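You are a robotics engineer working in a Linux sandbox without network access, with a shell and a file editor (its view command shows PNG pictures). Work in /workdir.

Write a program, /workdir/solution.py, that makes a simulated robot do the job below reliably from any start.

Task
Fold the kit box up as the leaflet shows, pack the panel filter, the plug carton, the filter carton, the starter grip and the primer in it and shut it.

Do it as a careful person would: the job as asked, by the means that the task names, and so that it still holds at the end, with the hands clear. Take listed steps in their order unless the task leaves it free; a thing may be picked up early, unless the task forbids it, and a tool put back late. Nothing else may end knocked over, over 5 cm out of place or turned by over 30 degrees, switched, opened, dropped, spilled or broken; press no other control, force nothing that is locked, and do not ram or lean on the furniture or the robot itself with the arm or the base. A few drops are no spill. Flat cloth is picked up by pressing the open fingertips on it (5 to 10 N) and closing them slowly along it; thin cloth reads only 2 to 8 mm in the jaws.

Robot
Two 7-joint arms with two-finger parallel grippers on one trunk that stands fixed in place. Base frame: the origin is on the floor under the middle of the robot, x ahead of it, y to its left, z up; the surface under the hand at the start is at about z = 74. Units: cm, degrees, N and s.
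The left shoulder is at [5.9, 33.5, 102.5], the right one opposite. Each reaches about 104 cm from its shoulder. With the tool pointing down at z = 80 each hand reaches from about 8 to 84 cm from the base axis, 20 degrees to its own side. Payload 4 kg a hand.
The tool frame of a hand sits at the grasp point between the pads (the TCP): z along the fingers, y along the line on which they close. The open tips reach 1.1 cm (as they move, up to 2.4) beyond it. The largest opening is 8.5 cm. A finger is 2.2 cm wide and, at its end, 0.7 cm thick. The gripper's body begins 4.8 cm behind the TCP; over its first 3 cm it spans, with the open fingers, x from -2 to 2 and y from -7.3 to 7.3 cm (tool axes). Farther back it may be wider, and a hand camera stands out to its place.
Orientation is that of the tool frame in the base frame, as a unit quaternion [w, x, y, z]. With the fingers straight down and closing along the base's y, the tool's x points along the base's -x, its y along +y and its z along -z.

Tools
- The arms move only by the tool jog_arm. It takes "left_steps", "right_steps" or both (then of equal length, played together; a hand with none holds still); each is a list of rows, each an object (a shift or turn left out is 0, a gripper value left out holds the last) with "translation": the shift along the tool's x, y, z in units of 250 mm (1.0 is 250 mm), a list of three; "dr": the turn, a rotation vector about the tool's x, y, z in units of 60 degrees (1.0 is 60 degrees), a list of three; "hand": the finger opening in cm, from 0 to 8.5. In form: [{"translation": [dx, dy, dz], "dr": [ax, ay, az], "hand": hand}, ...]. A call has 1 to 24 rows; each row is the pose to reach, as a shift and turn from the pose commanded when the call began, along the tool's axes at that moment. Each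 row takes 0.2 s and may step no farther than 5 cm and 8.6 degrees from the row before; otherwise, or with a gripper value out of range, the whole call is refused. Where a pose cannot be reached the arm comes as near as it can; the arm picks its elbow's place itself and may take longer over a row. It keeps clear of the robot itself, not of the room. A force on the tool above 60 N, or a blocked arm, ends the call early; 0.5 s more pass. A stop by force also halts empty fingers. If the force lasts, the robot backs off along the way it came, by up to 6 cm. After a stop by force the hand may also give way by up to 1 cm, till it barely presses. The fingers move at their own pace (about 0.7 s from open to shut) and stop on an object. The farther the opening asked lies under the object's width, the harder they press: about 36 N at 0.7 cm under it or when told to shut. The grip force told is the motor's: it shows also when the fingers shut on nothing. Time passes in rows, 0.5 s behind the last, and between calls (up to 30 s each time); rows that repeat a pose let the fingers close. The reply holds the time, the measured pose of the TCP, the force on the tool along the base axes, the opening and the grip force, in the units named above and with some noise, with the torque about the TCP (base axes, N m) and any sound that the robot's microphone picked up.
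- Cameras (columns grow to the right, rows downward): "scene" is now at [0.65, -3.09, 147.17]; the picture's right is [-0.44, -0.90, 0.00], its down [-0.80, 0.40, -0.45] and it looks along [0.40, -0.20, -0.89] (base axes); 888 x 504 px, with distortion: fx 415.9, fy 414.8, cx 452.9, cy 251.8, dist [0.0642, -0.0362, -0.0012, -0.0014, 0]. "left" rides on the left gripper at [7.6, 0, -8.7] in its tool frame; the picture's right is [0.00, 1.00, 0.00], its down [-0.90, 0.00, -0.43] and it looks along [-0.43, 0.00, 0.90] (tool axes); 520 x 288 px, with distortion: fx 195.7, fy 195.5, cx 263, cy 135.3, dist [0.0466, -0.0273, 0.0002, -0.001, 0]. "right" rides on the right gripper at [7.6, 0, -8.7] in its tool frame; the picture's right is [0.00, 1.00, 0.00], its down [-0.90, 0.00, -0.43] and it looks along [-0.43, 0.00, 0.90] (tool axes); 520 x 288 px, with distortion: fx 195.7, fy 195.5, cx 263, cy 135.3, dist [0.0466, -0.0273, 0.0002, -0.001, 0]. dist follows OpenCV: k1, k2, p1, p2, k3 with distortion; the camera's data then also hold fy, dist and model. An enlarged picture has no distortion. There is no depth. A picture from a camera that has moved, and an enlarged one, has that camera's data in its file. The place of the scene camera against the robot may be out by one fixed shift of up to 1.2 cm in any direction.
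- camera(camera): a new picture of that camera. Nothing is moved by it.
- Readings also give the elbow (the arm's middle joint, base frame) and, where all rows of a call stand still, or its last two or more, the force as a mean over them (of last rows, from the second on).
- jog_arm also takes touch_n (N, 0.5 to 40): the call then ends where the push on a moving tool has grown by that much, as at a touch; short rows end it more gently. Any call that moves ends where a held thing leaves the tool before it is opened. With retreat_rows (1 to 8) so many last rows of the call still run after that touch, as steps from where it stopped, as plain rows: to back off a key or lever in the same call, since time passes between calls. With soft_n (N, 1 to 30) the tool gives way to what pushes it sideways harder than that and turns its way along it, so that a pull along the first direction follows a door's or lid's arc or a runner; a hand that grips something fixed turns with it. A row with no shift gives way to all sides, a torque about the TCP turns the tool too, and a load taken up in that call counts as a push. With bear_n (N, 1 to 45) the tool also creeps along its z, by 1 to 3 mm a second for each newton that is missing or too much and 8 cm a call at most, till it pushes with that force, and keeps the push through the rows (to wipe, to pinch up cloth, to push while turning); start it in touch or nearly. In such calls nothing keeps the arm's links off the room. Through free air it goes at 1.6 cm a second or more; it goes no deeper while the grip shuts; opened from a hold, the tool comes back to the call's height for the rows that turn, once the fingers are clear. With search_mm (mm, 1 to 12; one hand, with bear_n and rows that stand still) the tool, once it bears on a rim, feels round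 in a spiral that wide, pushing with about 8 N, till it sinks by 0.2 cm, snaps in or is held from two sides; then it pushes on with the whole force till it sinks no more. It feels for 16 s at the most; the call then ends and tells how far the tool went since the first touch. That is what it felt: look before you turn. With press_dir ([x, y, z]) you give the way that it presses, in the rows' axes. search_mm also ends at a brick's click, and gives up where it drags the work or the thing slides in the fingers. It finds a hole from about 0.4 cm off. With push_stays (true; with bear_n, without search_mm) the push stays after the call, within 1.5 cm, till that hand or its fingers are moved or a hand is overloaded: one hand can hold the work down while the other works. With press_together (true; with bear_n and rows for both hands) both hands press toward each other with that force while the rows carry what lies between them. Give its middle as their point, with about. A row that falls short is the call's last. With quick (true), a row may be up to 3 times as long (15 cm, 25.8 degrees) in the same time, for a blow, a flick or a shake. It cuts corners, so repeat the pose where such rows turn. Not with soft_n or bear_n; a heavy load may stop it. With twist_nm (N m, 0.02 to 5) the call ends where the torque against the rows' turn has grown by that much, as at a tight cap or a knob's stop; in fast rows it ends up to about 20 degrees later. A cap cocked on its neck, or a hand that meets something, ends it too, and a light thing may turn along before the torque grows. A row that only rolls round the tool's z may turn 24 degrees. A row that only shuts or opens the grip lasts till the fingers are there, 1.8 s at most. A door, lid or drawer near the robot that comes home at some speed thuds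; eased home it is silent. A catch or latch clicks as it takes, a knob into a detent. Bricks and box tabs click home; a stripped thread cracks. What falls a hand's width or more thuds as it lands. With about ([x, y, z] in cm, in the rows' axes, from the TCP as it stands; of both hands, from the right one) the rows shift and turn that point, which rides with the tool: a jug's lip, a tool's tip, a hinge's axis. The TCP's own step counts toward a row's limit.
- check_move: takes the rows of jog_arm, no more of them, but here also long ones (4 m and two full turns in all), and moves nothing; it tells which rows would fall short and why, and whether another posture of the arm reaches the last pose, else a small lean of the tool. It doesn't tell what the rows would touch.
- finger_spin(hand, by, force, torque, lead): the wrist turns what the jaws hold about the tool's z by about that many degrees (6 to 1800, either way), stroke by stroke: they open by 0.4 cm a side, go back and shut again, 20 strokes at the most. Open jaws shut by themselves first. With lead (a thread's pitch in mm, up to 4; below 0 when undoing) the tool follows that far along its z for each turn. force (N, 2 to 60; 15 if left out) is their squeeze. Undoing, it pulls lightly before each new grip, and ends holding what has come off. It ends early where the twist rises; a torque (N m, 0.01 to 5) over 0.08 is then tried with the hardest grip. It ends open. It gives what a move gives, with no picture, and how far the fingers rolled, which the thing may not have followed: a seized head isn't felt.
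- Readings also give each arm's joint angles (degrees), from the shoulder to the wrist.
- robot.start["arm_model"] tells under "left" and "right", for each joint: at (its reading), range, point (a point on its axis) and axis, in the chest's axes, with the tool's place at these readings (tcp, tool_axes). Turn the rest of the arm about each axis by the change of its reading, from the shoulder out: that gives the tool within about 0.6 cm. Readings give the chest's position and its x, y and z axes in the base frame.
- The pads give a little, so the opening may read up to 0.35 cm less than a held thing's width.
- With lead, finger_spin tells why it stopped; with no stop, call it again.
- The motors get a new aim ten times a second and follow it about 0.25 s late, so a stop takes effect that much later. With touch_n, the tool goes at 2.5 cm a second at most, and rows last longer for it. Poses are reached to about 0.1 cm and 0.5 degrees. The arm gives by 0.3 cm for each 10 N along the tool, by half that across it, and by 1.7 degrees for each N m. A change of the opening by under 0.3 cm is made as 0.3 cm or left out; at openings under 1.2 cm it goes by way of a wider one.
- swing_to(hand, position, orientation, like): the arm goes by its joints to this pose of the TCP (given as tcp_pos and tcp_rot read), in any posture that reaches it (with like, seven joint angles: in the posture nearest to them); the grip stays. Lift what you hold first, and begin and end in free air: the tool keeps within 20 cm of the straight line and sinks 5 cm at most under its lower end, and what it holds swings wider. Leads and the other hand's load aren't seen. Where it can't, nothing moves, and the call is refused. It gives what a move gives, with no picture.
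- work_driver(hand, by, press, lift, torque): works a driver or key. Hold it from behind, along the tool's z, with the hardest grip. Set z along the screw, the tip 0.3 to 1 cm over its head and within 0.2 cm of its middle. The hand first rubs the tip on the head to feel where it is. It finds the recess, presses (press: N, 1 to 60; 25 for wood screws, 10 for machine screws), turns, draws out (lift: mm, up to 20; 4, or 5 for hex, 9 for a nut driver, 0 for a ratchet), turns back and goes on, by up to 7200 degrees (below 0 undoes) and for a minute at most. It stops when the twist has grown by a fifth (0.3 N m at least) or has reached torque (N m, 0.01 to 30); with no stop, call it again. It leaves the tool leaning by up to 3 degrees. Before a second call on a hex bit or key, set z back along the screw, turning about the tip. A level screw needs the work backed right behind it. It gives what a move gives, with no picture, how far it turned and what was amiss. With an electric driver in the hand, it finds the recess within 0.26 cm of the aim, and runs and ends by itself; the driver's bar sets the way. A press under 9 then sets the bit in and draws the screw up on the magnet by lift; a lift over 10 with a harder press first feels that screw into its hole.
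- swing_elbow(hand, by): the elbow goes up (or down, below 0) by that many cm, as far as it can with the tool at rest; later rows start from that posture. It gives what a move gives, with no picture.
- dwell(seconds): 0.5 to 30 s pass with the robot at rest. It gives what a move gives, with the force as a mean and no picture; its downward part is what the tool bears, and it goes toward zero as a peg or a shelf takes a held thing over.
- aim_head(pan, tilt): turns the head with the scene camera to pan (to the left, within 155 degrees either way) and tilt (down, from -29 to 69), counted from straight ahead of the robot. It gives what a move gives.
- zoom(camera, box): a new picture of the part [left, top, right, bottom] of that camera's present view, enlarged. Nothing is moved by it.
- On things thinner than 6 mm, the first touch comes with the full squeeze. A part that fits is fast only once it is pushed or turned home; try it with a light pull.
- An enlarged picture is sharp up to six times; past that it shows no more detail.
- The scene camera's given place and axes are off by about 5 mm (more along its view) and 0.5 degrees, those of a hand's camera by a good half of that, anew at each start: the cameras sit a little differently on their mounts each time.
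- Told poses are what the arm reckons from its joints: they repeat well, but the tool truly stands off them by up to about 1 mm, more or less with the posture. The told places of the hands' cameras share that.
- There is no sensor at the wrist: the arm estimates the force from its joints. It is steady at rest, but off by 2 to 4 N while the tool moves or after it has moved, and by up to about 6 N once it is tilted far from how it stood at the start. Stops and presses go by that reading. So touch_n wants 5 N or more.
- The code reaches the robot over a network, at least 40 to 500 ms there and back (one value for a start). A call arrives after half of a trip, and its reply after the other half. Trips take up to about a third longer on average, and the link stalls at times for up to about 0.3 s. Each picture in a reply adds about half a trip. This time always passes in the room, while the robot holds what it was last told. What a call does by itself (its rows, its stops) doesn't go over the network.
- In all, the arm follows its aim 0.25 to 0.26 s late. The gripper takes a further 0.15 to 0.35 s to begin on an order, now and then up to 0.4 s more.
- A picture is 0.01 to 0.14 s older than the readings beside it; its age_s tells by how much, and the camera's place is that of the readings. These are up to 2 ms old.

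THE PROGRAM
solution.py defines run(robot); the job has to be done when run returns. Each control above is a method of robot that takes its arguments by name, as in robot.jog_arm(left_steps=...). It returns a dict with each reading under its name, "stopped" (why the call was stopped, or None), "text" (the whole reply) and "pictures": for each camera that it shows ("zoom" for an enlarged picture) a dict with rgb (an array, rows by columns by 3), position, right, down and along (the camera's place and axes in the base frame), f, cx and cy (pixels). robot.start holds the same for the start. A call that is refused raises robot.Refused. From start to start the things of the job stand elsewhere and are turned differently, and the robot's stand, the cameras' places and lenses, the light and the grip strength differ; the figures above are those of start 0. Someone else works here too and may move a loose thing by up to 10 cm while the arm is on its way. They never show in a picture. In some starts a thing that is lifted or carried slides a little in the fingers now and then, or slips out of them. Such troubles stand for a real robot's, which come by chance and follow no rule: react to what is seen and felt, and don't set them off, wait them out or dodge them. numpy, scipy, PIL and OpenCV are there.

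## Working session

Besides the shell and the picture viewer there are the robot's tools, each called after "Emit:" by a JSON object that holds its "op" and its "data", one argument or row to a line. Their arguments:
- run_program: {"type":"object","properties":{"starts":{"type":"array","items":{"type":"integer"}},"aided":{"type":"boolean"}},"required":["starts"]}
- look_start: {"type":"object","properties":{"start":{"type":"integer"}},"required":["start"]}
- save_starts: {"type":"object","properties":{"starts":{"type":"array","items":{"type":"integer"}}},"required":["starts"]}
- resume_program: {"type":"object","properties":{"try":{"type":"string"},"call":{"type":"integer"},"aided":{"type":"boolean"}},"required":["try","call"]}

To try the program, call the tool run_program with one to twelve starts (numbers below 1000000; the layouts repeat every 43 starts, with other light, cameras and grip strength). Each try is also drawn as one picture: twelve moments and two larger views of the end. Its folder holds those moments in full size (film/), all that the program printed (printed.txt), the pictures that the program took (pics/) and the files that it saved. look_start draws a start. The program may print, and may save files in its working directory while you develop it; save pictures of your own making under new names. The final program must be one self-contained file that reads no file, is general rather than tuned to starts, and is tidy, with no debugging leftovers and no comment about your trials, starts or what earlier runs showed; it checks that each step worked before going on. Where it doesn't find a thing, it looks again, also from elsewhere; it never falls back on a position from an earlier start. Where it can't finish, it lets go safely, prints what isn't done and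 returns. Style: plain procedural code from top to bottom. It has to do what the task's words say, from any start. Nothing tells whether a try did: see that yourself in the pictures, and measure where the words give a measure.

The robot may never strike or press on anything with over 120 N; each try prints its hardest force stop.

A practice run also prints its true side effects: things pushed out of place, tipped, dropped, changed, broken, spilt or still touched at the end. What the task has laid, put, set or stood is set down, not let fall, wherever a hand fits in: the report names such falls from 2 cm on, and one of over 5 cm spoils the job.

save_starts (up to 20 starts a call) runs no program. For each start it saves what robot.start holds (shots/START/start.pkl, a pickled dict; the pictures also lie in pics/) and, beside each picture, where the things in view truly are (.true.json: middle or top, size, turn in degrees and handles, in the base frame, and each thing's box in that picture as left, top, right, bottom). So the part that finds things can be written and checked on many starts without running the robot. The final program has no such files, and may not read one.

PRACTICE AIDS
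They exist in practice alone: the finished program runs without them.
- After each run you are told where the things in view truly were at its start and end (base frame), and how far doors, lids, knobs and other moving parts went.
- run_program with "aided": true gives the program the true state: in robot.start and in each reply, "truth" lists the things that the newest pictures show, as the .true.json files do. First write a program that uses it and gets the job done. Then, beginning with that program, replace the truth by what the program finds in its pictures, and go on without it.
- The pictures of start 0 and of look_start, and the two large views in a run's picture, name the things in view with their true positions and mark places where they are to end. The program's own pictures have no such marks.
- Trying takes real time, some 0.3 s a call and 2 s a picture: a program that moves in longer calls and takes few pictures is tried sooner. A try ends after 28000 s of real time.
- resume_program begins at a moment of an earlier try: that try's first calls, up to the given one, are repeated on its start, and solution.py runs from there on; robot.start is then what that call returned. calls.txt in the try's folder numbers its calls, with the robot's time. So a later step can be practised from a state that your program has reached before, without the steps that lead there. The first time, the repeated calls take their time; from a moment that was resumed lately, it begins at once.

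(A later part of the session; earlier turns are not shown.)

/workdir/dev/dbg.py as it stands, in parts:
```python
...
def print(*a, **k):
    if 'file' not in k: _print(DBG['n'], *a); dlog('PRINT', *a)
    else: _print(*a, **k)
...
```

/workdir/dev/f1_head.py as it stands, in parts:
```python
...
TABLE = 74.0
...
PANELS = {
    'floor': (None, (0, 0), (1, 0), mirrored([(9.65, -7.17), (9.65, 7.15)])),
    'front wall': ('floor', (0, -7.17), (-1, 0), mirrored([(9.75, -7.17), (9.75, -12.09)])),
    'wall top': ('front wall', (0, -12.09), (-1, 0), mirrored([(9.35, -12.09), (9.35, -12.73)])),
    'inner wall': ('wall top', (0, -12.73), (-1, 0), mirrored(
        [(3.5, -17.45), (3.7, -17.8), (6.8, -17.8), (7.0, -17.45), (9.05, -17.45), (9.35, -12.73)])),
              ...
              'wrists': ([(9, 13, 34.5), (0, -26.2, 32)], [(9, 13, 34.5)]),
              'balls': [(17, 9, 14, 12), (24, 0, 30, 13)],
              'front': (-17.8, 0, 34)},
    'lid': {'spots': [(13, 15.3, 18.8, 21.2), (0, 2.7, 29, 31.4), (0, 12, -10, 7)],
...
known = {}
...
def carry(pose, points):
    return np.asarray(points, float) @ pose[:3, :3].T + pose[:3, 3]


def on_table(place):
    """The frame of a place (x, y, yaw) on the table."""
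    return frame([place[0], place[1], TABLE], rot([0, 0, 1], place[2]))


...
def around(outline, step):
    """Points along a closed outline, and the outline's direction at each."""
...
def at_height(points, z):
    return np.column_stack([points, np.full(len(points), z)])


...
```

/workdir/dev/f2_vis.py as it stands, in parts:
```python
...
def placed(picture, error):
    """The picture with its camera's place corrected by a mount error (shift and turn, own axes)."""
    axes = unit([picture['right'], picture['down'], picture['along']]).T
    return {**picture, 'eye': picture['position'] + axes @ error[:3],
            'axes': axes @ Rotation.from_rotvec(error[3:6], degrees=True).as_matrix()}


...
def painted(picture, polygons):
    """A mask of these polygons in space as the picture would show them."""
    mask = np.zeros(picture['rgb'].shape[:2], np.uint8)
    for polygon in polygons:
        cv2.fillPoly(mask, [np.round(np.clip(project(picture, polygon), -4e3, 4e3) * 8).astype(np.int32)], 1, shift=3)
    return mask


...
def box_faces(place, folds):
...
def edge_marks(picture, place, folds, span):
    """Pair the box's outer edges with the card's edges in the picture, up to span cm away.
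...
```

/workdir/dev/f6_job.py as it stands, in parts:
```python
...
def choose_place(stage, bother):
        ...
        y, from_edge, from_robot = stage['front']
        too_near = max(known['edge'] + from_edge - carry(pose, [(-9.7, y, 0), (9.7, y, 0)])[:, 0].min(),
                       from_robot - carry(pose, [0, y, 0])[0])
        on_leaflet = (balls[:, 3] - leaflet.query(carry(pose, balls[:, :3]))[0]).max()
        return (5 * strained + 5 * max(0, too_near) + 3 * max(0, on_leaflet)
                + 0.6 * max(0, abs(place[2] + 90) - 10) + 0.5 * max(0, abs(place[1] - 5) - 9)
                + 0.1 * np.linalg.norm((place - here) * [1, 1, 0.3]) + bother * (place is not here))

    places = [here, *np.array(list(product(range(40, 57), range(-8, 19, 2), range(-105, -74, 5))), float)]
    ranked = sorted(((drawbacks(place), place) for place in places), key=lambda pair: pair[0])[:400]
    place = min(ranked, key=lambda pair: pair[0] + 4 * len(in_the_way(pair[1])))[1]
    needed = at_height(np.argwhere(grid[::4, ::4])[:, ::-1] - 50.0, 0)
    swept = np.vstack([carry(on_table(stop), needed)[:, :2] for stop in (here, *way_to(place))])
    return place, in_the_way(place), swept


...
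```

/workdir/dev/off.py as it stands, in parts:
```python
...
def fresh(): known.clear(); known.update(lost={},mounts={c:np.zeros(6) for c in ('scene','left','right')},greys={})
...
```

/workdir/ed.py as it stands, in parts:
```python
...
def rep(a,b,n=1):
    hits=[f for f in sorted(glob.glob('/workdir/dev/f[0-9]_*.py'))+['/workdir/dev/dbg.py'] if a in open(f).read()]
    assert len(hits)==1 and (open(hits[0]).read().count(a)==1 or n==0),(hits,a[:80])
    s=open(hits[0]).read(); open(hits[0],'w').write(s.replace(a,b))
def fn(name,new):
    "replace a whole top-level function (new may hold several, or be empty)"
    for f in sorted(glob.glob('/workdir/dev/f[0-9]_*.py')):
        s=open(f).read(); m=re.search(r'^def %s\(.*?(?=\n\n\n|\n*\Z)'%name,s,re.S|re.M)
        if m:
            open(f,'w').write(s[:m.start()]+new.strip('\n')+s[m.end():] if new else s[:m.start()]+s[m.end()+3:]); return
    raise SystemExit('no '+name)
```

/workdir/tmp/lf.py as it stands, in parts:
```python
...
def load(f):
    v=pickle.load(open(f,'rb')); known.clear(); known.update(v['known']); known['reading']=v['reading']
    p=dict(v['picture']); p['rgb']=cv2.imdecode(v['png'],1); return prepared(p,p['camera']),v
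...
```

```bash
cd /workdir && cat dev/dbg.py | head -120; cat lg
```

```text
# ================= development harness (not part of the final program)
import pickle, copy, time, base64, sys
RESUME = None
STOP = None
TRIES = 4
DBG = {'n': 0, 'snaps': {}, 'truth': {}, 'fresh': {}, 'k': 0, 'log': open('log.txt', 'w'), 'jlog': open('joints.txt', 'w')}
def dlog(*a): print(DBG['n'], *a, file=DBG['log'], flush=True)
def r1(v, d=1): return np.round(np.asarray(v, float), d).tolist()
def short(n): return ''.join(w[0] for w in n.split())
def snap(): return copy.deepcopy({k: v for k, v in known.items() if k not in ('robot', 'reading')})
class Proxy:
    def __init__(s, robot): s.r = robot; s.start = robot.start; s.Refused = robot.Refused
    def __getattr__(s, k):
        def f(**kw):
            DBG['snaps'][DBG['n']] = pickle.dumps({a: b for a, b in snap().items() if a != 'leaflet'}); DBG['n'] += 1
            r = getattr(s.r, k)(**kw)
            if r.get('pictures'):
                DBG['fresh'] = {t['name']: t for t in r.get('truth') or []}; DBG['truth'].update(DBG['fresh'])
            ex = [l for l in r['text'].split('\n') if l.startswith(('stopped', 'heard')) or 'out of reach' in l]
            if ex: dlog('  TXT', ' / '.join(ex)[:260])
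            if k == 'swing_to' or k == 'jog_arm' and 'box' not in known: print(DBG['n'], k, *[f"{h[0]} {r1(r[h + '_tcp_pos'], 0)} j{r1(r[h + '_joint angles'], 0)} e{r1(r[h + '_elbow'], 0)}" for h in SIDE], file=DBG['jlog'], flush=True)
            if k == 'jog_arm' and 'box' in known:
                known['reading'] = r; st = [f.name for f in __import__('traceback').extract_stack()]
                who = [x for x in st if x not in ('f', 'move', 'move_both', 'w', '<module>')][-2:]
                print(DBG['n'], '/'.join(who), *[f"{h[0]} {r1(r[h + '_tcp_pos'], 0)} h{heading(h, measured(h)[:3, :3]):.0f} j{r1(r[h + '_joint angles'], 0)} e{r1(r[h + '_elbow'], 0)}" for h in SIDE if h + '_steps' in kw], file=DBG['jlog'], flush=True)
                dlog('   .', '/'.join(who), *[f"{h[0]}{r1(fingertip(h))} F{r1(force(h), 0)} w{r[h + '_grip_width']}/{r[h + '_finger_force']:.0f}" for h in SIDE if h + '_steps' in kw or h in known['holding'] or 'press_tabs_home' in who])
            return r
        return f
def tfolds(): return {n[8:].replace('left lid wing', 'left wing').replace('right lid wing', 'right wing').replace('lid flap', 'flap'): t['now'] for n, t in DBG['fresh'].items() if 'now' in t}
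def keep(tag, picture, **more):
    DBG['k'] += 1; name = f"v{DBG['n']:03d}_{DBG['k']}_{tag}"
    raw = {k: v for k, v in picture.items() if k not in ('rgb', 'warmth', 'green', 'light', 'card', 'hidden')}
    pickle.dump(dict(picture=raw, png=cv2.imencode('.png', picture['rgb'])[1], known={a: b for a, b in snap().items() if a != 'leaflet'},
                     reading={k: v for k, v in known['reading'].items() if k.startswith(('left_', 'right_'))}, truth=DBG['fresh'], **more), open(name + '.pkl', 'wb'))
def wrap(name, after):
    g = globals()[name]
    def w(*a, **k):
        r = g(*a, **k); after(r, *a, **k); return r
    globals()[name] = w
def _loc(pic):
    b = DBG['fresh'].get('kit box'); o = f"LOC {r1(known['box'])}"
    if b:
        c = carry(panel_frames(known['box'], known['folds'])['floor'], [0, 0, .15])
        o += f" err{r1(c - b['centre'])} yaw{known['box'][2] - b['yaw']:.1f} | " + ' '.join(f"{short(n)}={a:.0f}" for n, a in tfolds().items() if abs(a) > 1.5)
    dlog(o)
wrap('locate_box', _loc)
wrap('fit_box', lambda r, p, place, folds: (keep('fit', p, place=place), dlog(f'   fit {r[1]:.2f}') if r[1] < 0.8 else 0))
DBG['each'] = []
wrap('fold_scores', lambda r, p, n, angles: (DBG['each'].append(f"{p['camera']}:{list(angles[r.argmax()].values())}"), keep('ang', p, name=n, angles=angles)))
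wrap('fit_folds', lambda r, ps, n, c: (dlog(f"ANG {n} {r} true {tfolds().get(n)}", *DBG['each']), DBG['each'].clear()))
def _part(r, p, n, z=0):
    t = DBG['fresh'].get(n)
    if DBG.get('lastpic') != DBG['n']: DBG['lastpic'] = DBG['n']; keep('parts', p)
    if r is None:
        if t and p['camera'] == 'scene': dlog('PART', n, 'missed in scene')
        elif t and np.linalg.norm(np.array(t['centre'][:2]) - measured(p['camera'])[:2, 3]) < 6: dlog('PART', n, 'missed under hand')
    elif t:
        e = np.linalg.norm(r[:2] - t['centre'][:2]); a = 0 if n == 'primer' else (r[2] - t['yaw'] + 90) % 180 - 90
        if e > 0.25 or abs(a) > 2.5: dlog(f"PART {n} {p['camera']} err {e:.2f} {a:.1f} tilt {t['tilt']}")
wrap('find_part', _part)
wrap("choose_place", lambda r, st, b: dlog('PLACE', r1(known['box']), '->', r1(r[0]), [str(x) for x in r[1]], 'edge', known['edge']))
wrap('way_out', lambda r, n: dlog('DRAG', n, r1(in_box(known['parts'][n])), '->', r1(in_box(known['parts'][n] + r))))
wrap('plan_grasp', lambda r, n, lengthwise=False: dlog('GRASP', n, r and (r[0], r1(r[1][:3, 3]), round(heading(r[0], r[1][:3, :3])), r1(r[1][:3, 2], 2), r[2], r[3])))
wrap('in_hand', lambda r, h, n, held: dlog('HELD', n, r, *(lambda t: [r1(carry(np.linalg.inv(measured(h)), t['centre']) - carry(held, [0, 0, PARTS[n][2] / 2])), t['tilt']] if t else [])(DBG['fresh'].get(n))))
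wrap('well_packed', lambda r, n: dlog('PACKED', n, r, r1(in_box(known['parts'][n]))))
wrap('calibrate', lambda r, p, pl: dlog('CAL', {c: r1(v, 2) for c, v in known['mounts'].items()}))
_print = print
def print(*a, **k):
    if 'file' not in k: _print(DBG['n'], *a); dlog('PRINT', *a)
    else: _print(*a, **k)
def run(robot):
    p = Proxy(robot); begin(p); first = 0
    def step_of(i, what, step):
        def s():
            DBG['tries'] = DBG.get('tries', {}); DBG['tries'][i] = DBG['tries'].get(i, 0) + 1
            if DBG['tries'][i] > TRIES: raise SystemExit
            dlog('=== STEP', i, what, f"t={known['reading'].get('t', 0):.0f}"); known['step'] = i; step()
        return what, s
    try:
        if RESUME:
            if 'left_tcp_pos' not in robot.start: known['reading'] = robot.dwell(seconds=0.5); DBG['n'] += 1
            known.update(RESUME['known']); known['holding'] = set(known['holding']); DBG['n'] += RESUME['n']; first = RESUME['step']
        if 'custom' in globals(): custom()
        else: work_through([step_of(i, *s) for i, s in enumerate(STEPS)][first:STOP])
    except SystemExit: print('stopped by harness')
    finally:
        DBG['snaps'][DBG['n']] = pickle.dumps({a: b for a, b in snap().items() if a != 'leaflet'})
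        pickle.dump({'snaps': DBG['snaps'], 'leaflet': known['leaflet']}, open('states.pkl', 'wb')); print(f"end t={known['reading'].get('t', 0):.0f}")
#!/bin/bash
# ./lg RUN [all]: show a run's log
f=$(ls -d /workdir/runs/$1*|head -1)/log.txt
if [ "$2" = all ]; then cut -c1-230 $f | sed 's/\.0\b//g'; elif [ -n "$2" ]; then awk -v a=$2 -v b=${3:-9999} '$1>=a && $1<=b' $f | cut -c1-230 | sed 's/\.0\b//g'; else grep -v '   \. ' $f | cut -c1-230| sed 's/\.0\b//g'; fi
```

```bash
cd /workdir && python3 - <<'E'
from PIL import Image
d='runs/089_start42/pics/'
ims=[Image.open(d+n+'.png') for n in ('011_left','012_right','016_left','017_right')]
W=Image.new('RGB',(1040,576))
for i,im in enumerate(ims): W.paste(im,((i%2)*520,(i//2)*288))
W.save('tmp/o.png')
E
```

```text
(no output)
```

View /workdir/tmp/o.png

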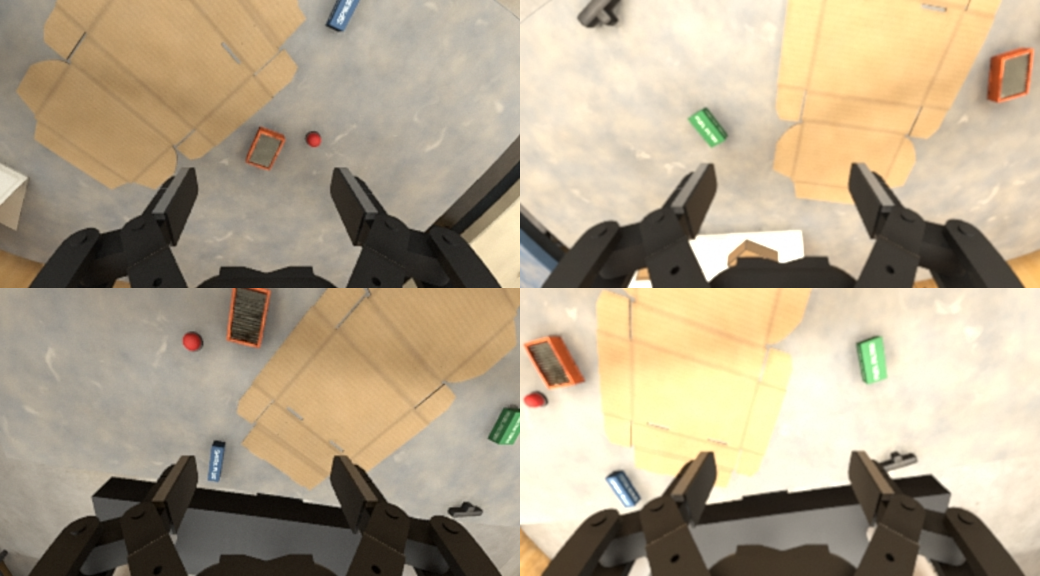

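```bash
cd /workdir && python3 - <<'E'
p='dev/dbg.py'
s=open(p).read()
s=s.replace("_print = print\n","""_calibrate = calibrate
def calibrate(pictures, place):
    pickle.dump(dict(pictures=[{k: v for k, v in p.items() if k not in ('warmth', 'green', 'light', 'card')} for p in pictures], place=place, greys=known['greys']), open('cal.pkl', 'wb'))
    _calibrate(pictures, place)
_print = print
""")
open(p,'w').write(s)
E
./mk stop=4 tries=1
```

```text
(no output)
```

Emit:
{"op": "run_program", "data": {
  "starts": [38,42],
  "aided": true
}}

```text
start 38: the program ran to its end; ended at 488 s after 206 calls; force stops 0; side effects: none; picture: runs/090_start38/film.png
truly, at the start (base frame, cm): kit box middle [56.3, 4.2, 74.1], turned -112.0 degrees; panel filter middle [62.4, 26.2, 75.0], turned -148.0 degrees; kit box inside top [56.4, 4.1, 74.3], turned -112.0 degrees; plug carton middle [44.8, 31.6, 75.1], turned 69.0 degrees; filter carton middle [57.4, -27.5, 75.1], turned 147.0 degrees; starter grip middle [53.5, -17.7, 74.9], turned -42.0 degrees; primer middle [79.0, 28.9, 75.1], turned 7.0 degrees; kit box left front ear middle [51.8, 19.1, 74.1], turned to -0.0 degrees (shut 90.0, open 0.0); kit box left side middle [60.8, 15.4, 74.1], turned to 0.0 degrees (shut 90.0, open 0.0); kit box right front ear middle [42.7, -3.3, 74.1], turned to -0.0 degrees (shut 90.0, open 0.0); kit box right side middle [51.7, -7.0, 74.1], turned to 0.0 degrees (shut 90.0, open 0.0); kit box wall top middle [44.8, 8.9, 74.1], turned to -0.0 degrees (shut 90.0, open 0.0); kit box inner wall middle [42.2, 9.9, 74.1], turned to -0.0 degrees (shut 90.0, open 0.0); kit box front wall middle [47.3, 7.8, 74.1], turned to -0.0 degrees (shut 90.0, open 0.0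); kit box right back ear middle [60.6, -10.6, 74.1], turned to 0.0 degrees (shut 90.0, open 0.0); kit box left back ear middle [69.7, 11.8, 74.1], turned to 0.0 degrees (shut 90.0, open 0.0)
truly, at the end (base frame, cm): kit box middle [56.4, 3.8, 74.2], turned -91.0 degrees; panel filter middle [62.4, 26.2, 75.0], turned -148.0 degrees; kit box inside top [56.6, 3.8, 74.3], turned -91.0 degrees; plug carton middle [44.8, 31.6, 75.1], turned 69.0 degrees; filter carton middle [57.4, -27.5, 75.1], turned 147.0 degrees; starter grip middle [53.5, -17.7, 74.9], turned -42.0 degrees; primer middle [79.0, 28.9, 75.1], turned 7.0 degrees; kit box left side middle [56.5, 13.5, 76.6], turned to 88.8 degrees (shut 90.0, open 0.0); kit box right side middle [56.3, -5.9, 76.6], turned to 88.8 degrees (shut 90.0, open 0.0); kit box left front ear middle [49.6, 10.6, 76.7], turned to 89.6 degrees (shut 90.0, open 0.0); kit box right front ear middle [49.5, -2.9, 76.7], turned to 89.6 degrees (shut 90.0, open 0.0); kit box left back ear middle [63.7, 10.7, 76.7], turned to 81.7 degrees (shut 90.0, open 0.0); kit box right back ear middle [63.5, -3.3, 76.7], turned to 81.3 degrees (shut 90.0, open 0.0); kit box wall top middle [49.5, 3.9, 79.1], turned to 78.4 degrees (shut 90.0, open 0.0); kit box inner wall middle [49.9, 3.9, 76.8], turned to 100.6 degrees (shut 90.0, open 0.0); kit box front wall middle [49.2, 3.9, 76.6], turned to 89.5 degrees (shut 90.0, open 0.0)
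truly, parts that move: kit box left front ear turns from 90 (shut) to 0 (open) degrees: -0 at the start, -31.8 to 158.1 on the way, 89.6 at the end; kit box left side turns from 90 (shut) to 0 (open) degrees: 0 at the start, 0 to 148.2 on the way, 88.8 at the end; kit box right front ear turns from 90 (shut) to 0 (open) degrees: -0 at the start, -36.3 to 158.8 on the way, 89.6 at the end; kit box right side turns from 90 (shut) to 0 (open) degrees: 0 at the start, 0 to 149.4 on the way, 88.8 at the end; kit box wall top turns from 90 (shut) to 0 (open) degrees: -0 at the start, -0 to 80 on the way, 78.4 at the end; kit box inner wall turns from 90 (shut) to 0 (open) degrees: -0 at the start, -0 to 144.3 on the way, 100.6 at the end; kit box front wall turns from 90 (shut) to 0 (open) degrees: -0 at the start, -0 to 90.8 on the way, 89.5 at the end; kit box right back ear turns from 90 (shut) to 0 (open) degrees: 0 at the start, -36.2 to 155.3 on the way, 81.3 at the end
206 The kit box is folded, packed and shut.
206 end t=488

start 42: the program ran to its end; ended at 40 s after 15 calls; force stops 0; side effects: none; picture: runs/090_start42/film.png
truly, at the start (base frame, cm): kit box middle [45.9, 0.7, 74.1], turned -118.0 degrees; panel filter middle [55.8, 18.7, 75.0], turned -2.0 degrees; kit box inside top [46.1, 0.6, 74.3], turned -118.0 degrees; plug carton middle [30.7, 21.0, 75.1], turned 179.0 degrees; filter carton middle [47.6, -28.9, 75.1], turned 9.0 degrees; starter grip middle [27.9, -33.9, 74.9], turned 103.0 degrees; primer middle [51.2, 26.3, 75.1], turned -18.0 degrees; kit box right back ear middle [48.6, -14.5, 74.1], turned to 0.0 degrees (shut 90.0, open 0.0); kit box right lid wing middle [57.5, -18.1, 74.1], turned to 0.0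 degrees (shut 90.0, open 0.0); kit box left front ear middle [43.1, 16.0, 74.1], turned to -0.0 degrees (shut 90.0, open 0.0); kit box left side middle [51.7, 11.3, 74.1], turned to 0.0 degrees (shut 90.0, open 0.0); kit box right side middle [40.2, -10.0, 74.1], turned to 0.0 degrees (shut 90.0, open 0.0); kit box left back ear middle [60.1, 6.8, 74.1], turned to 0.0 degrees (shut 90.0, open 0.0); kit box back wall middle [54.4, -3.9, 74.1], turned to -0.0 degrees (shut 90.0, open 0.0); kit box lid middle [62.4, -8.2, 74.1], turned to 0.0 degrees (shut 90.0, open 0.0); kit box front wall middle [37.4, 5.2, 74.1], turned to -0.0 degrees (shut 90.0, open 0.0)
truly, at the end (base frame, cm): kit box middle [45.9, 0.7, 74.1], turned -118.0 degrees; panel filter middle [55.8, 18.7, 75.0], turned -2.0 degrees; kit box inside top [46.1, 0.6, 74.3], turned -118.0 degrees; plug carton middle [30.7, 21.0, 75.1], turned 179.0 degrees; filter carton middle [47.6, -28.9, 75.1], turned 9.0 degrees; starter grip middle [27.9, -33.9, 74.9], turned 103.0 degrees; primer middle [51.2, 26.3, 75.1], turned -18.0 degrees; leaflet middle [81.2, -44.7, 87.3], turned -106.0 degrees; kit box left front ear middle [43.1, 16.0, 74.1], turned to -0.0 degrees (shut 90.0, open 0.0); kit box right lid wing middle [57.5, -18.1, 74.1], turned to 0.0 degrees (shut 90.0, open 0.0); kit box right back ear middle [48.6, -14.5, 74.1], turned to 0.0 degrees (shut 90.0, open 0.0)
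truly, parts that move: kit box right back ear turns from 90 (shut) to 0 (open) degrees: 0 at the start, 0 to 0 on the way, 0 at the end; kit box right lid wing turns from 90 (shut) to 0 (open) degrees: 0 at the start, 0 to 0 on the way, 0 at the end; kit box left front ear turns from 90 (shut) to 0 (open) degrees: -0 at the start, -0 to -0 on the way, -0 at the end; kit box left side turns from 90 (shut) to 0 (open) degrees: 0 at the start, 0 to 0 on the way, 0 at the end; kit box right side turns from 90 (shut) to 0 (open) degrees: 0 at the start, 0 to 0 on the way, 0 at the end; kit box left back ear turns from 90 (shut) to 0 (open) degrees: 0 at the start, 0 to 0 on the way, 0 at the end; kit box back wall turns from 90 (shut) to 0 (open) degrees: -0 at the start, -0 to -0 on the way, -0 at the end; kit box lid turns from 90 (shut) to 0 (open) degrees: 0 at the start, 0 to 0 on the way, 0 at the end
13 Trouble on the way to find the blank and the parts: the pictures of the blank do not agree.
15 stopped by harness
15 end t=40
```

```bash
cd /workdir && grep -n "STEP 3" runs/090_start38/log.txt; awk '/STEP 3/{f=1} f' runs/090_start38/log.txt | cut -c1-170 | sed 's/\.0\b//g' | head -62
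```

```text
141:130 === STEP 3 roll the front wall in t=311
130 === STEP 3 roll the front wall in t=311
131    . stow/park l[-49.2, -14.8, 18.6] F[-0, -1, 0] w0/20 r[56.7, -14.5, 18.7] F[1, 1, -0] w3/0
133 PART panel filter scene err 0.35 0.6 tilt 0
133 PART plug carton scene err 0.37 0.4 tilt 0
134 LOC [55.5, 3.9, -90.2] err[0.1, -0, -0] yaw-0.2 | 
134 PLACE [55.5, 3.9, -90.2] -> [56, 4, -90] [] edge 38.25
135    . slide_box/travel l[-10.1, 0.1, 9.7] F[-1, -1, -0] w3.48/0
136 LOC [55.5, 3.9, -90.2] err[0.1, -0, -0] yaw-0.2 | ls=78 lbe=82 lfe=86 rfe=84 rbe=84
137    . make_room/slide_box l[-10.1, -0, 6.2] F[0, -0, 1] w3.48/0
138    . slide_box/lower l[-10, 0, 2.8] F[0, -1, 1] w3.48/0
139    . slide_box/grip l[-10.1, 0.1, 2.8] F[-0, -1, 4] w0.29/20
140    . make_room/slide_box l[-9.5, -0.1, 2.8] F[-1, -1, 4] w0.29/20
141    . slide_box/grip l[-9.6, 0, 2.8] F[-1, -1, -1] w3.48/0
142    . make_room/slide_box l[-10.1, 0, 7] F[-0, -1, 1] w3.48/0
143    . slide_box/park l[-24, -6, 15.7] F[0, -1, -0] w3.48/0
144 LOC [55.8, 3.8, -90.5] err[0.1, 0, -0] yaw-0.5 | ls=82 lfe=86 lbe=82 rfe=84
145    . stow/park l[-49.1, -15.4, 18.8] F[-0, -1, 1] w3.48/0 r[57, -14.4, 18.7] F[-1, 1, 2] w3/0
146 PART panel filter scene err 0.35 0.6 tilt 0
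146 PART plug carton scene err 0.37 0.4 tilt 0
147 LOC [55.8, 3.8, -90.5] err[0.1, 0, -0] yaw-0.5 | 
147 PLACE [55.8, 3.8, -90.5] -> [55.8, 3.8, -90.5] [] edge 38.25
148    . pin_down/travel r[2.5, 3.3, 9.7] F[3, -1, 2] w0/20
149 LOC [55.8, 3.8, -90.6] err[0.1, -0, -0] yaw-0.6 | rbe=84 rs=77 rfe=84 lbe=82 ls=82 lfe=86
150    . fold_front_wall/pin_down r[2.6, 3, 1.5] F[0, -1, 2] w0/20
151    . fold_front_wall/pin_down r[2.6, 2.9, 0.8] F[4, -4, 12] w0/16
152    . fold_front_wall/pin_down r[2.6, 2.9, 0.8] F[2, -1, 23] w0/15
153    . fold_front_wall/pin_down r[2.6, 2.9, 0.8] F[0, 3, 25] w0/15
154    . fold_front_wall/pin_down r[2.6, 2.9, 0.8] F[1, 2, 27] w0/15
155 LOC [55.8, 3.8, -90.6] err[0.1, 0, 0.1] yaw-0.6 | rbe=81 rs=77 rfe=84 lbe=82 ls=82 lfe=85
156    . bend/travel l[-0, -18.8, 6.9] F[0, -0, -0] w0/20 r[2.6, 2.9, 0.8] F[1, 2, 27] w0/15
157    . fold_up/bend l[-0.1, -18.6, 3] F[-2, -1, 0] w0/20 r[2.6, 2.9, 0.8] F[1, 2, 26] w0/16
158    . bend/lower l[-0, -18.6, 1] F[0, -0, 0] w0/20 r[2.6, 2.9, 0.8] F[1, 2, 27] w0/15
159    . fold_up/bend l[-0, -18.6, 1] F[1, -0, 0] w0/21 r[2.6, 2.9, 0.8] F[1, 2, 27] w0/15
160    . fold_up/bend l[-0, -18.6, -0.2] F[-0, -0, 0] w0/20 r[2.6, 2.9, 0.8] F[1, 2, 27] w0/15
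161    . fold_up/bend l[0, -16, 2.8] F[-1, -2, -1] w0/20 r[2.6, 2.9, 0.8] F[1, 2, 27] w0/15
162    . fold_up/bend l[0, -19.1, 7] F[0, -1, -1] w0/20 r[2.6, 2.9, 0.8] F[1, 2, 27] w0/15
164    . fold_up/park l[-24.1, -6, 15.7] F[-1, -0, 1] w0/20 r[2.6, 2.9, 0.8] F[1, 2, 26] w0/15
165 LOC [55.8, 3.8, -90.6] err[0.1, 0, 0.1] yaw-0.6 | rbe=81 rs=77 rfe=84 lbe=82 ls=82 lfe=85
165 ANG inner wall 0 true None scene:[0] left:[6]
166    . bend/travel l[0.1, -18.6, 7.1] F[-0, -0, 0] w0/21 r[2.6, 2.9, 0.8] F[1, 2, 27] w0/15
167    . fold_up/bend l[0.1, -18.5, 2.9] F[0, -1, 1] w0/20 r[2.6, 2.9, 0.8] F[1, 2, 27] w0/15
168    . bend/lower l[0, -18.6, 0.9] F[-1, -0, -0] w0/20 r[2.6, 2.9, 0.8] F[1, 2, 27] w0/15
169    . fold_up/bend l[0.1, -18.6, 0.9] F[-1, -1, -0] w0/20 r[2.6, 2.9, 0.8] F[1, 2, 27] w0/15
170    . fold_up/bend l[0, -18.7, -0.2] F[0, 0, -1] w0/20 r[2.6, 2.9, 0.8] F[1, 2, 27] w0/15
171    . fold_up/bend l[-0.1, -16.8, 2.8] F[-2, -14, 4] w0/20 r[2.7, 3.1, 0.8] F[1, 4, 25] w0/15
172    . fold_up/bend l[-0.1, -15.5, 4.1] F[-4, -12, 10] w0/20 r[2.7, 3.1, 0.8] F[1, 5, 25] w0/15
173    . fold_up/bend l[-0, -19, 0.9] F[-0, -1, 0] w0/20 r[2.7, 3.1, 0.8] F[1, 4, 25] w0/15
174    . fold_up/bend l[-0, -10.4, 2.2] F[-0, -3, 4] w0/20 r[2.8, 3.4, 0.8] F[1, 7, 26] w0/15
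175    . fold_up/bend l[-0, -10, 1.6] F[0, -1, 4] w0/20 r[2.8, 3.4, 0.8] F[1, 7, 25] w0/15
176    . fold_up/bend l[0, -15, 7] F[-0, -1, -1] w0/20 r[2.8, 3.3, 0.8] F[1, 6, 26] w0/16
178    . fold_up/park l[-24.1, -6, 15.4] F[-0, -1, 0] w0/20 r[2.8, 3.3, 0.8] F[1, 6, 25] w0/15
179 LOC [56.4, 3.7, -91.4] err[0.1, -0, 0.1] yaw-0.4 | rbe=81 rs=77 rfe=84 lbe=82 ls=82 lfe=85 wt=5
179 ANG inner wall 82 true None scene:[62] left:[82]
180    . lift_front_wall/travel l[0.1, -12.7, 8.7] F[-1, 0, 0] w4.51/0 r[2.6, 2.7, 0.8] F[3, 5, 27] w0/15
181    . fold_front_wall/lift_front_wall l[-0.1, -12.8, 2.6] F[-0, -2, -1] w4.51/0 r[2.6, 2.7, 0.8] F[3, 5, 26] w0/15
182    . lift_front_wall/grip l[-0.1, -12.8, 2.4] F[1, -1, 0] w0.31/20 r[2.6, 2.7, 0.8] F[3, 5, 26] w0/15
183    . fold_front_wall/lift_front_wall l[-0.1, -9.4, 6.6] F[-2, -3, -2] w0.31/20 r[2.6, 2.7, 0.8] F[3, 4, 27] w0/14
184    . fold_front_wall/lift_front_wall l[-0, -11.8, 4.7] F[-2, -2, 1] w0.31/20 r[2.6, 2.7, 0.8] F[3, 4, 27] w0/15
185    . lift_front_wall/grip l[-0.1, -11.7, 5] F[0, -1, 0] w4.49/0 r[2.6, 2.7, 0.8] F[3, 4, 27] w0/15
186    . fold_front_wall/lift_front_wall l[-0.1, -10.4, 10.8] F[-1, 0, -0] w4.49/0 r[2.6, 2.7, 0.8] F[3, 4, 27] w0/15
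187    . lift_front_wall/park l[-24, -6, 16] F[-0, -0, 0] w4.49/0 r[2.6, 2.7, 0.8] F[3, 4, 27] w0/15
188 LOC [56.2, 3.7, -91.2] err[0, -0, 0.1] yaw-0.2 | rbe=81 rs=77 rfe=84 lbe=82 fw=26 ls=82 lfe=85 iw=72
```

```bash
cd /workdir && cat > tmp/cal1.py <<'E'
import sys,pickle,glob,numpy as np,cv2
src=''.join(open(f).read() for f in sorted(glob.glob('/workdir/dev/f[0-9]_*.py')))
exec(src)
d=pickle.load(open('runs/090_start42/cal.pkl','rb'))
print(d['greys'])
for p in d['pictures']:
    rgb=p['rgb']; fl=carry(on_table(d['place']),at_height(PANELS['floor'][3],0))
    m=painted(p,box_faces(d['place'],{}))
    inn=(cv2.erode(m,np.ones((15,15)))>0)&~p['hidden']; out=(cv2.dilate(m,np.ones((41,41)))>0)&(cv2.dilate(m,np.ones((15,15)))==0)&~p['hidden']
    L=np.log(rgb+4.)-d['greys'][p['camera']]; w=L[...,0]-L[...,2]; gb=L[...,1]-L[...,2]
    print(p['camera'],'card',np.median(rgb[inn],0),'table',np.median(rgb[out],0),'w card',np.percentile(w[inn],[5,50,95]).round(2),'w tab',np.percentile(w[out],[5,50,95]).round(2),'gb',np.percentile(gb[inn],[5,50,95]).round(2),np.percentile(gb[out],[5,50,95]).round(2),'sat',(rgb[inn]>=253).mean(0).round(2),(rgb[out]>=253).mean(0).round(2))
E
python3 tmp/cal1.py
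```

```text
{'scene': array([5.085101, 5.040215, 4.952074], dtype=float32), 'left': array([5.1235604, 5.0721664, 4.9813194], dtype=float32), 'right': array([5.4555635, 5.3804007, 5.2618294], dtype=float32)}
scene card [178. 146. 103.] table [145. 139. 126.] w card [0.36 0.4  0.43] w tab [-0.05 -0.    0.04] gb [0.22 0.25 0.28] [-0.03  0.    0.03] sat [0. 0. 0.] [0. 0. 0.]
left card [184. 150. 105.] table [151. 143. 131.] w card [0.36 0.4  0.44] w tab [-0.05  0.    0.11] gb [0.22 0.25 0.28] [-0.03  0.    0.05] sat [0. 0. 0.] [0. 0. 0.]
right card [255. 214. 147.] table [226. 209. 185.] w card [0.2  0.34 0.42] w tab [-0.05  0.01  0.78] gb [0.22 0.25 0.27] [-0.02  0.01  0.29] sat [0.82 0.   0.  ] [0.09 0.01 0.  ]
left card [201. 164. 116.] table [174. 167. 155.] w card [0.35 0.39 0.43] w tab [-0.06 -0.02  0.19] gb [0.22 0.25 0.28] [-0.03 -0.01  0.08] sat [0. 0. 0.] [0. 0. 0.]
right card [255. 236. 164.] table [254. 250. 226.] w card [0.09 0.24 0.37] w tab [-0.15 -0.09  0.05] gb [0.17 0.24 0.27] [-0.08 -0.02  0.03] sat [0.97 0.37 0.  ] [0.6  0.47 0.  ]
```

```bash
cd /workdir && ls runs/089_start38/pics | grep png | sed -n 40,60p | tr '\n' ' '; echo; for f in runs/0[5-9]*/log.txt; do s=$(echo $f | sed 's/.*start\([0-9]*\).*/\1/'); e=$(grep -m1 -o 'edge [0-9.]*' $f); [ -n "$e" ] && echo "$((s%43)) $e"; done | sort -n -u -k1,1 | awk '{printf "%s:%s ",$1,$3}'; echo; python3 - <<'E'
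import glob,re,numpy as np
from PIL import Image
seen={}
for d in sorted(glob.glob('runs/0[3-9]*_start*')):
    s=int(d.split('start')[1])
    if s in seen: continue
    fs=sorted(glob.glob(d+'/pics/*.png'))[3:9]
    if len(fs)<6 or not fs[1].endswith('zoom.png'): continue
    seen[s]=[(np.asarray(Image.open(f))[...,0]>=253).mean() for f in fs[1:]]
print(len(seen))
for s,v in sorted(seen.items(),key=lambda kv:-max(kv[1]))[:10]: print(s,np.round(v,2))
E
```

```text
178_zoom.png 180_zoom.png 186_zoom.png 195_left.png 197_zoom.png 206_left.png 208_zoom.png 217_left.png 219_zoom.png 228_left.png 230_zoom.png 235_zoom.png 237_left.png 239_zoom.png 241_scene.png 242_zoom.png 244_zoom.png 252_zoom.png 254_scene.png 255_zoom.png 257_zoom.png 
0:28.25 1:28.25 2:28.25 3:28.25 4:23.25 5:23.25 6:33.25 7:23.25 8:23.25 9:23.25 10:23.25 11:28.25 12:23.25 13:18.5 14:28.25 15:33.0 16:23.0 17:28.25 18:33.25 19:23.5 20:23.25 22:28.25 23:28.25 25:33.25 38:38.25 
75
42 [0.   0.   0.29 0.   0.56]
9 [0.05 0.01 0.01 0.03 0.  ]
89 [0.   0.   0.02 0.02 0.04]
94 [0.03 0.   0.   0.   0.  ]
96 [0.   0.01 0.   0.01 0.03]
10 [0.   0.   0.03 0.   0.  ]
33 [0.   0.   0.02 0.   0.02]
21 [0.02 0.   0.   0.   0.  ]
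27 [0.02 0.   0.   0.   0.  ]
5 [0.   0.   0.02 0.   0.  ]
```

View /workdir/runs/089_start38/pics/195_left.png

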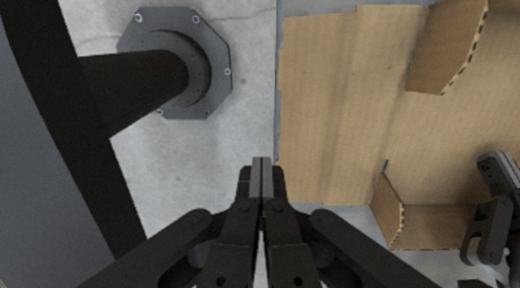

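```bash
cd /workdir && ls tmp/*.py | tr '\n' ' '; ls shots | wc -l; cat ed.py; ls runs/087_start130 | grep -c pkl; python3 - <<'E'
import glob,numpy as np
from PIL import Image
r=[]
for d in sorted(glob.glob('shots/*')):
    for c in ('scene','left','right'):
        fs=glob.glob(d+f'/pics/*{c}.png')
        if fs:
            a=np.asarray(Image.open(fs[0])); r.append(((a[...,0]>=253).mean(),d,c))
print(len(r),[(round(a,2),b,c) for a,b,c in sorted(r)[::-1][:6]])
E
```

```text
tmp/c.py tmp/cal1.py tmp/lay.py tmp/lf.py tmp/lf2.py tmp/lf3.py tmp/new.py tmp/t1.py tmp/t10.py tmp/t11.py tmp/t2.py tmp/t20.py tmp/t21.py tmp/t22.py tmp/t23.py tmp/t3.py tmp/t4.py tmp/t5.py tmp/t6.py tmp/t7.py tmp/t8.py tmp/t9.py 20
import glob,re,sys
def rep(a,b,n=1):
    hits=[f for f in sorted(glob.glob('/workdir/dev/f[0-9]_*.py'))+['/workdir/dev/dbg.py'] if a in open(f).read()]
    assert len(hits)==1 and (open(hits[0]).read().count(a)==1 or n==0),(hits,a[:80])
    s=open(hits[0]).read(); open(hits[0],'w').write(s.replace(a,b))
def fn(name,new):
    "replace a whole top-level function (new may hold several, or be empty)"
    for f in sorted(glob.glob('/workdir/dev/f[0-9]_*.py')):
        s=open(f).read(); m=re.search(r'^def %s\(.*?(?=\n\n\n|\n*\Z)'%name,s,re.S|re.M)
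        if m:
            open(f,'w').write(s[:m.start()]+new.strip('\n')+s[m.end():] if new else s[:m.start()]+s[m.end()+3:]); return
    raise SystemExit('no '+name)
104
60 [(np.float64(0.12), 'shots/9', 'scene'), (np.float64(0.05), 'shots/0', 'scene'), (np.float64(0.05), 'shots/5', 'scene'), (np.float64(0.04), 'shots/0', 'right'), (np.float64(0.04), 'shots/4', 'scene'), (np.float64(0.03), 'shots/10', 'right')]
```

```bash
cd /workdir && python3 - <<'E'
import glob,re,numpy as np
from PIL import Image
seen={}
for d in sorted(glob.glob('runs/0[3-9]*_start*')):
    s=int(d.split('start')[1])
    if s in seen: continue
    fs=sorted(glob.glob(d+'/pics/*.png'))[3:9]
    if len(fs)<6 or not fs[1].endswith('zoom.png'): continue
    A=[np.asarray(Image.open(f)).astype(float) for f in fs]
    def tab(a,box):
        a=a[box].reshape(-1,3); w=np.log((a[:,0]+4)/(a[:,2]+4)); k=a.mean(1)>60; a,w=a[k],w[k]
        return np.median(a[w<np.percentile(w,15)+0.15],0)
    seen[s]=[tab(A[0],np.s_[150:350,250:650]),tab(A[1],np.s_[:,:])]+[tab(a,np.s_[:170,:]) for a in A[2:]]+[np.array([a.mean() for a in (A[0],A[2],A[3])])]
V=np.array(list(seen.values())); S=np.array(list(seen))
for i,n in enumerate(['scene','zoom','left1','right1','left2','right2']):
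    g=V[:,i,1]; w=np.log(V[:,i,0]/V[:,i,2])
    print(n,'G',np.percentile(g,[0,10,50,90,97,100]).round(0),'top',S[np.argsort(-g)[:3]],'cast',np.percentile(w,[0,50,100]).round(2))
print('means',[np.percentile(V[:,6,k],[0,10,50,90,100]).round(0) for k in range(3)])
E
sed -n 1,40p tmp/t22.py
```

```text
scene G [105. 138. 150. 164. 175. 185.] top [30  9 27] cast [-0.17  0.08  0.21]
zoom G [121. 134. 145. 157. 170. 183.] top [30  9 27] cast [-0.17  0.08  0.21]
left1 G [122. 137. 152. 171. 183. 190.] top [134  88   9] cast [-0.06  0.07  0.22]
right1 G [102. 134. 150. 169. 175. 226.] top [42 91 10] cast [-0.11  0.05  0.22]
left2 G [122. 139. 153. 174. 179. 183.] top [37  9 40] cast [-0.06  0.07  0.2 ]
right2 G [111. 136. 151. 170. 183. 245.] top [42  9  0] cast [-0.11  0.04  0.2 ]
means [array([113., 124., 135., 148., 167.]), array([107., 116., 128., 142., 171.]), array([ 89., 117., 130., 144., 182.])]
exec(open('/workdir/dev/off.py').read())
ims=[]
for f in sys.argv[1:]:
    v=loadv('/workdir/runs/'+f); p=v['pic']; t=v['truth']['starter grip']
    pl=[*t['centre'][:2],t['yaw']]; c=project(p,t['centre']).astype(int); r=55 if p['camera']!='scene' else 28
    def crop(a): 
        a=np.pad(a,[(r,r),(r,r)]+[(0,0)]*(a.ndim-2)); return cv2.resize(a[c[1]:c[1]+2*r,c[0]:c[0]+2*r],(260,260),interpolation=cv2.INTER_CUBIC)
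    def g(a,lo,hi): return cv2.cvtColor(np.uint8(np.clip((a-lo)/(hi-lo),0,1)*255),cv2.COLOR_GRAY2BGR)
    im=p['rgb'][...,::-1].copy()
    ims.append(np.vstack([crop(im),crop(g(p['light'],-1.5,.3)),crop(g(p['light']+p['warmth'],-1.3,.7))]))
cv2.imwrite('/workdir/tmp/o.png',np.hstack(ims))
```

```bash
cd /workdir && cat dev/off.py; cat tmp/lf3.py | head -40; ls runs/087_start130/*.pkl | head -8; grep -n "def prepared" -A18 dev/f2_vis.py | head -3
```

```text
# offline helpers: load saved pictures as the program would see them
import json,glob,pickle,sys,time
for _f in sorted(glob.glob('/workdir/dev/f[0-9]_*.py')): exec(open(_f).read())
def loadpic(f):
    p=json.load(open(f[:-4]+'.json')); p['rgb']=cv2.imread(f)[...,::-1].copy(); return p
def overlay(pic,place,folds,marks=None,out=None,k=1):
    im=pic['rgb'][...,::-1].copy(); im[pic['hidden']]=im[pic['hidden']]//2+np.array([60,0,0],np.uint8)
    im=cv2.resize(im,None,fx=k,fy=k,interpolation=cv2.INTER_CUBIC)
    fr=panel_frames(place,folds)
    for n,p in PANELS.items():
        P=at_height(np.array(p[3]),CARD); P=np.vstack([np.linspace(a,b,8) for a,b in zip(P,np.roll(P,-1,0))])
        cv2.polylines(im,[np.round(((project(pic,carry(fr[n],P))+.5)*k-.5)*8).astype(np.int32)],True,(0,0,255),1,cv2.LINE_AA,3)
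    if marks is not None:
        for q in marks[2]: cv2.circle(im,tuple(int(v) for v in (q+.5)*k),1,(0,255,0),-1)
    if out: cv2.imwrite(out,im)
    return im
def reach(w): return 2.4-5.715*(1-np.sqrt(1-((w/2-0.5)/5.715)**2))
def fresh(): known.clear(); known.update(lost={},mounts={c:np.zeros(6) for c in ('scene','left','right')},greys={})
def measured(h):
    q=known['reading'][h+'_tcp_rot']; return frame(known['reading'][h+'_tcp_pos'],Rotation.from_quat([*q[1:],q[0]]).as_matrix())
def fake(p,cam):
    known['reading']=r={h+k:v for h,s in SIDE.items() for k,v in (('_elbow',[10,-60*s,130]),('_grip_width',8.5),('_tcp_pos',[35,-53*s,100]),('_tcp_rot',[0,0,1,0]))}
    if cam!='scene':
        A=np.array([p['right'],p['down'],p['along']]).T; C=np.array([[0,1,0],[-.903,0,-.43],[-.43,0,.903]]).T; R=A@C.T
        q=Rotation.from_matrix(R).as_quat(); r[cam+'_tcp_pos']=np.array(p['position'])-R@[7.6,0,-8.7]; r[cam+'_tcp_rot']=[q[3],*q[:3]]
    return prepared(p,cam)
def loadv(f):
    v=pickle.load(open(f,'rb')); known.clear(); known['lost']={}; known.update(v['known']); known['reading']=v['reading']
    p=dict(v['picture']); p['rgb']=cv2.imdecode(v['png'],1); cam=p['camera']
    if cam=='zoom': cam='scene'
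    v['pic']=prepared(p,cam); v['tf']={n[8:].replace('lid wing','wing').replace('lid flap','flap'):t['now'] for n,t in v['truth'].items() if 'now' in t}
    return v
exec(open('/workdir/tmp/lf.py').read().split("if __name__")[0])
import re
for d in sorted(glob.glob('/workdir/runs/079_*')+glob.glob('/workdir/runs/080_*')+glob.glob('/workdir/runs/084_*')):
    st=pickle.load(open(d+'/states.pkl','rb')); picture,v=load(glob.glob(d+'/v005_1_fit.pkl')[0])
    k=pickle.loads(st['snaps'][25]); new=find_leaflet(placed(picture,k['mounts']['scene'])); old=st['leaflet']
    n=int(d.split('start')[1]); known.update(k); known['parts']={}; known['packed']=[]
    known['parts']={'primer':np.array([30,60.,0])}; known['leaflet']=new
    line=f'{n%43:2d} e{known["edge"]:.0f} '
    tree=cKDTree(new)
    for stage in ('turning','walls','lid','shutting'):
        if stage=='turning': keep=known['box'].copy(); known['box']=turned(keep,170) if keep[2]<0 and keep[2]>-150 else keep
        p,_,_=choose_place(STAGES[stage],1.5); S=STAGES[stage]
        balls=np.array([(s*x,y,z,r) for x,y,z,r in S['balls'] for s in (-1,1)])
        on=(balls[:,3]-tree.query(carry(on_table(p),balls[:,:3]))[0]).max()
        y,fe,fr=S['front']; near=max(known['edge']+fe-carry(on_table(p),[(-9.7,y,0),(9.7,y,0)])[:,0].min(),fr-carry(on_table(p),[0,y,0])[0])
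        line+=f'| {stage[:4]} {np.round(p).astype(int).tolist()} L{on:.1f} S{min(stage_strain(S,p,h) for h in SIDE):.1f} N{near:.1f} '
        known['box']=p if stage!='turning' or not -150<keep[2]<0 else keep
    print(line)
runs/087_start130/states.pkl
runs/087_start130/v005_1_fit.pkl
runs/087_start130/v015_2_parts.pkl
runs/087_start130/v017_3_parts.pkl
runs/087_start130/v018_4_fit.pkl
runs/087_start130/v020_5_fit.pkl
runs/087_start130/v026_6_fit.pkl
runs/087_start130/v040_7_fit.pkl
87:def prepared(picture, camera):
88-    """Add the camera's corrected place, what the arms hide, and the colours against the table's."""
89-    picture = {**placed(picture, known['mounts'][camera]), 'camera': camera}
```

```bash
cd /workdir && git -C /workdir status 2>/dev/null | head -1; diff -rq dev /tmp/dev_bak_ctx11b | head; cp -r dev /tmp/dev_bak_ctx12a && python3 - <<'E'
from ed import *
fn('prepared','''
def prepared(picture, camera):
    """Add the camera's corrected place, what the arms hide, and the colours against the table's.

    Where the picture is overexposed, the warmth of card is judged by its green instead of its red.
    """
    picture = {**placed(picture, known['mounts'][camera]), 'camera': camera}
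    picture['hidden'] = hidden_by_arms(picture)
    logs = np.log(cv2.GaussianBlur(picture['rgb'].astype(np.float32), (0, 0), 0.7) + 4)
    clipped = logs > np.log(250)
    if camera not in known['greys']:
        bench = at_height(around([(35, -45), (85, -45), (85, 45), (35, 45)], 2)[0], TABLE)
        seen = logs[(painted(picture, [bench]) > 0) & ~picture['hidden'] & ~clipped.any(-1)]
        warmth = seen[:, 0] - seen[:, 2]
        known['greys'][camera] = np.median(seen[warmth < np.percentile(warmth, 15) + 0.2], 0)
    red, green, blue = np.moveaxis(logs - known['greys'][camera], -1, 0)
    red = np.where(clipped[..., 0], np.maximum(red, blue + 1.6 * (green - blue)), red)
    blue = np.where(clipped[..., 2], np.maximum(blue, red), blue)
    picture['warmth'] = red - blue
    picture['green'] = green - (red + blue) / 2
    picture['light'] = (red + green + blue) / 3
    picture['card'] = np.clip((picture['warmth'] - 0.08) / 0.24, 0, 1) * (picture['warmth'] < 0.8)
    return picture
''')
rep("""              'balls': [(17, 9, 14, 12), (24, 0, 30, 13)],
              'front': (-17.8, 0, 34)},""","""              'balls': [(17, 9, 14, 12), (24, 0, 30, 13)],
              'front': (-17.8, 2, 34)},""")
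rep("product(range(40, 57),","product(range(40, 61),")
E
cat > tmp/cal2.py <<'E'
exec(open('/workdir/dev/off.py').read())
for f in sorted(glob.glob('runs/09*/cal.pkl')):
    d=pickle.load(open(f,'rb'))
    for gain in (1,1.15) if '42' in f else (1,0.6,1.4,1.6,1.8):
        fresh(); pics=[]
        hid=hidden_by_arms
        for p in d['pictures']:
            q=dict(p); 
            if '42' not in f or p['camera']=='right': q['rgb']=np.clip(p['rgb']*gain,0,255).astype(np.uint8)
            hidden_by_arms=lambda _:p['hidden']; pics.append(prepared(q,p['camera']))
        hidden_by_arms=hid
        try:
            calibrate(pics,d['place']); sh=[round(edge_marks(placed(p,known['mounts'][p['camera']]),known['box'],{},0.4)[4],2) for p in pics]
            print(f,gain,np.round(known['box'],2),np.round(sh,2),np.round(known['mounts']['right'],2))
        except RuntimeError as e: print(f,gain,e)
E
python3 tmp/cal2.py
```

```text
Files dev/dbg.py and /tmp/dev_bak_ctx11b/dbg.py differ
Files dev/f2_vis.py and /tmp/dev_bak_ctx11b/f2_vis.py differ
runs/090_start38/cal.pkl 1 [  56.34    4.18 -112.48] [0.99 1.   1.   1.   0.99] [ 0.3   0.    0.16 -0.03 -0.04 -0.14]
runs/090_start38/cal.pkl 0.6 [  56.34    4.18 -112.47] [0.99 1.   1.   1.   0.99] [ 0.3   0.    0.16 -0.03 -0.04 -0.14]
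runs/090_start38/cal.pkl 1.4 [  56.34    4.18 -112.47] [0.99 1.   1.   1.   0.99] [ 0.3   0.    0.16 -0.04 -0.04 -0.15]
runs/090_start38/cal.pkl 1.6 [  56.35    4.18 -112.49] [0.98 1.   1.   1.   0.99] [ 0.32 -0.02  0.15 -0.1  -0.06 -0.17]
runs/090_start38/cal.pkl 1.8 the pictures of the blank do not agree
runs/090_start42/cal.pkl 1 [  45.85    0.64 -118.06] [1.   1.   0.99 0.99 0.84] [ 0.23  0.22 -0.7  -0.01 -0.07 -0.09]
runs/090_start42/cal.pkl 1.15 the pictures of the blank do not agree
```

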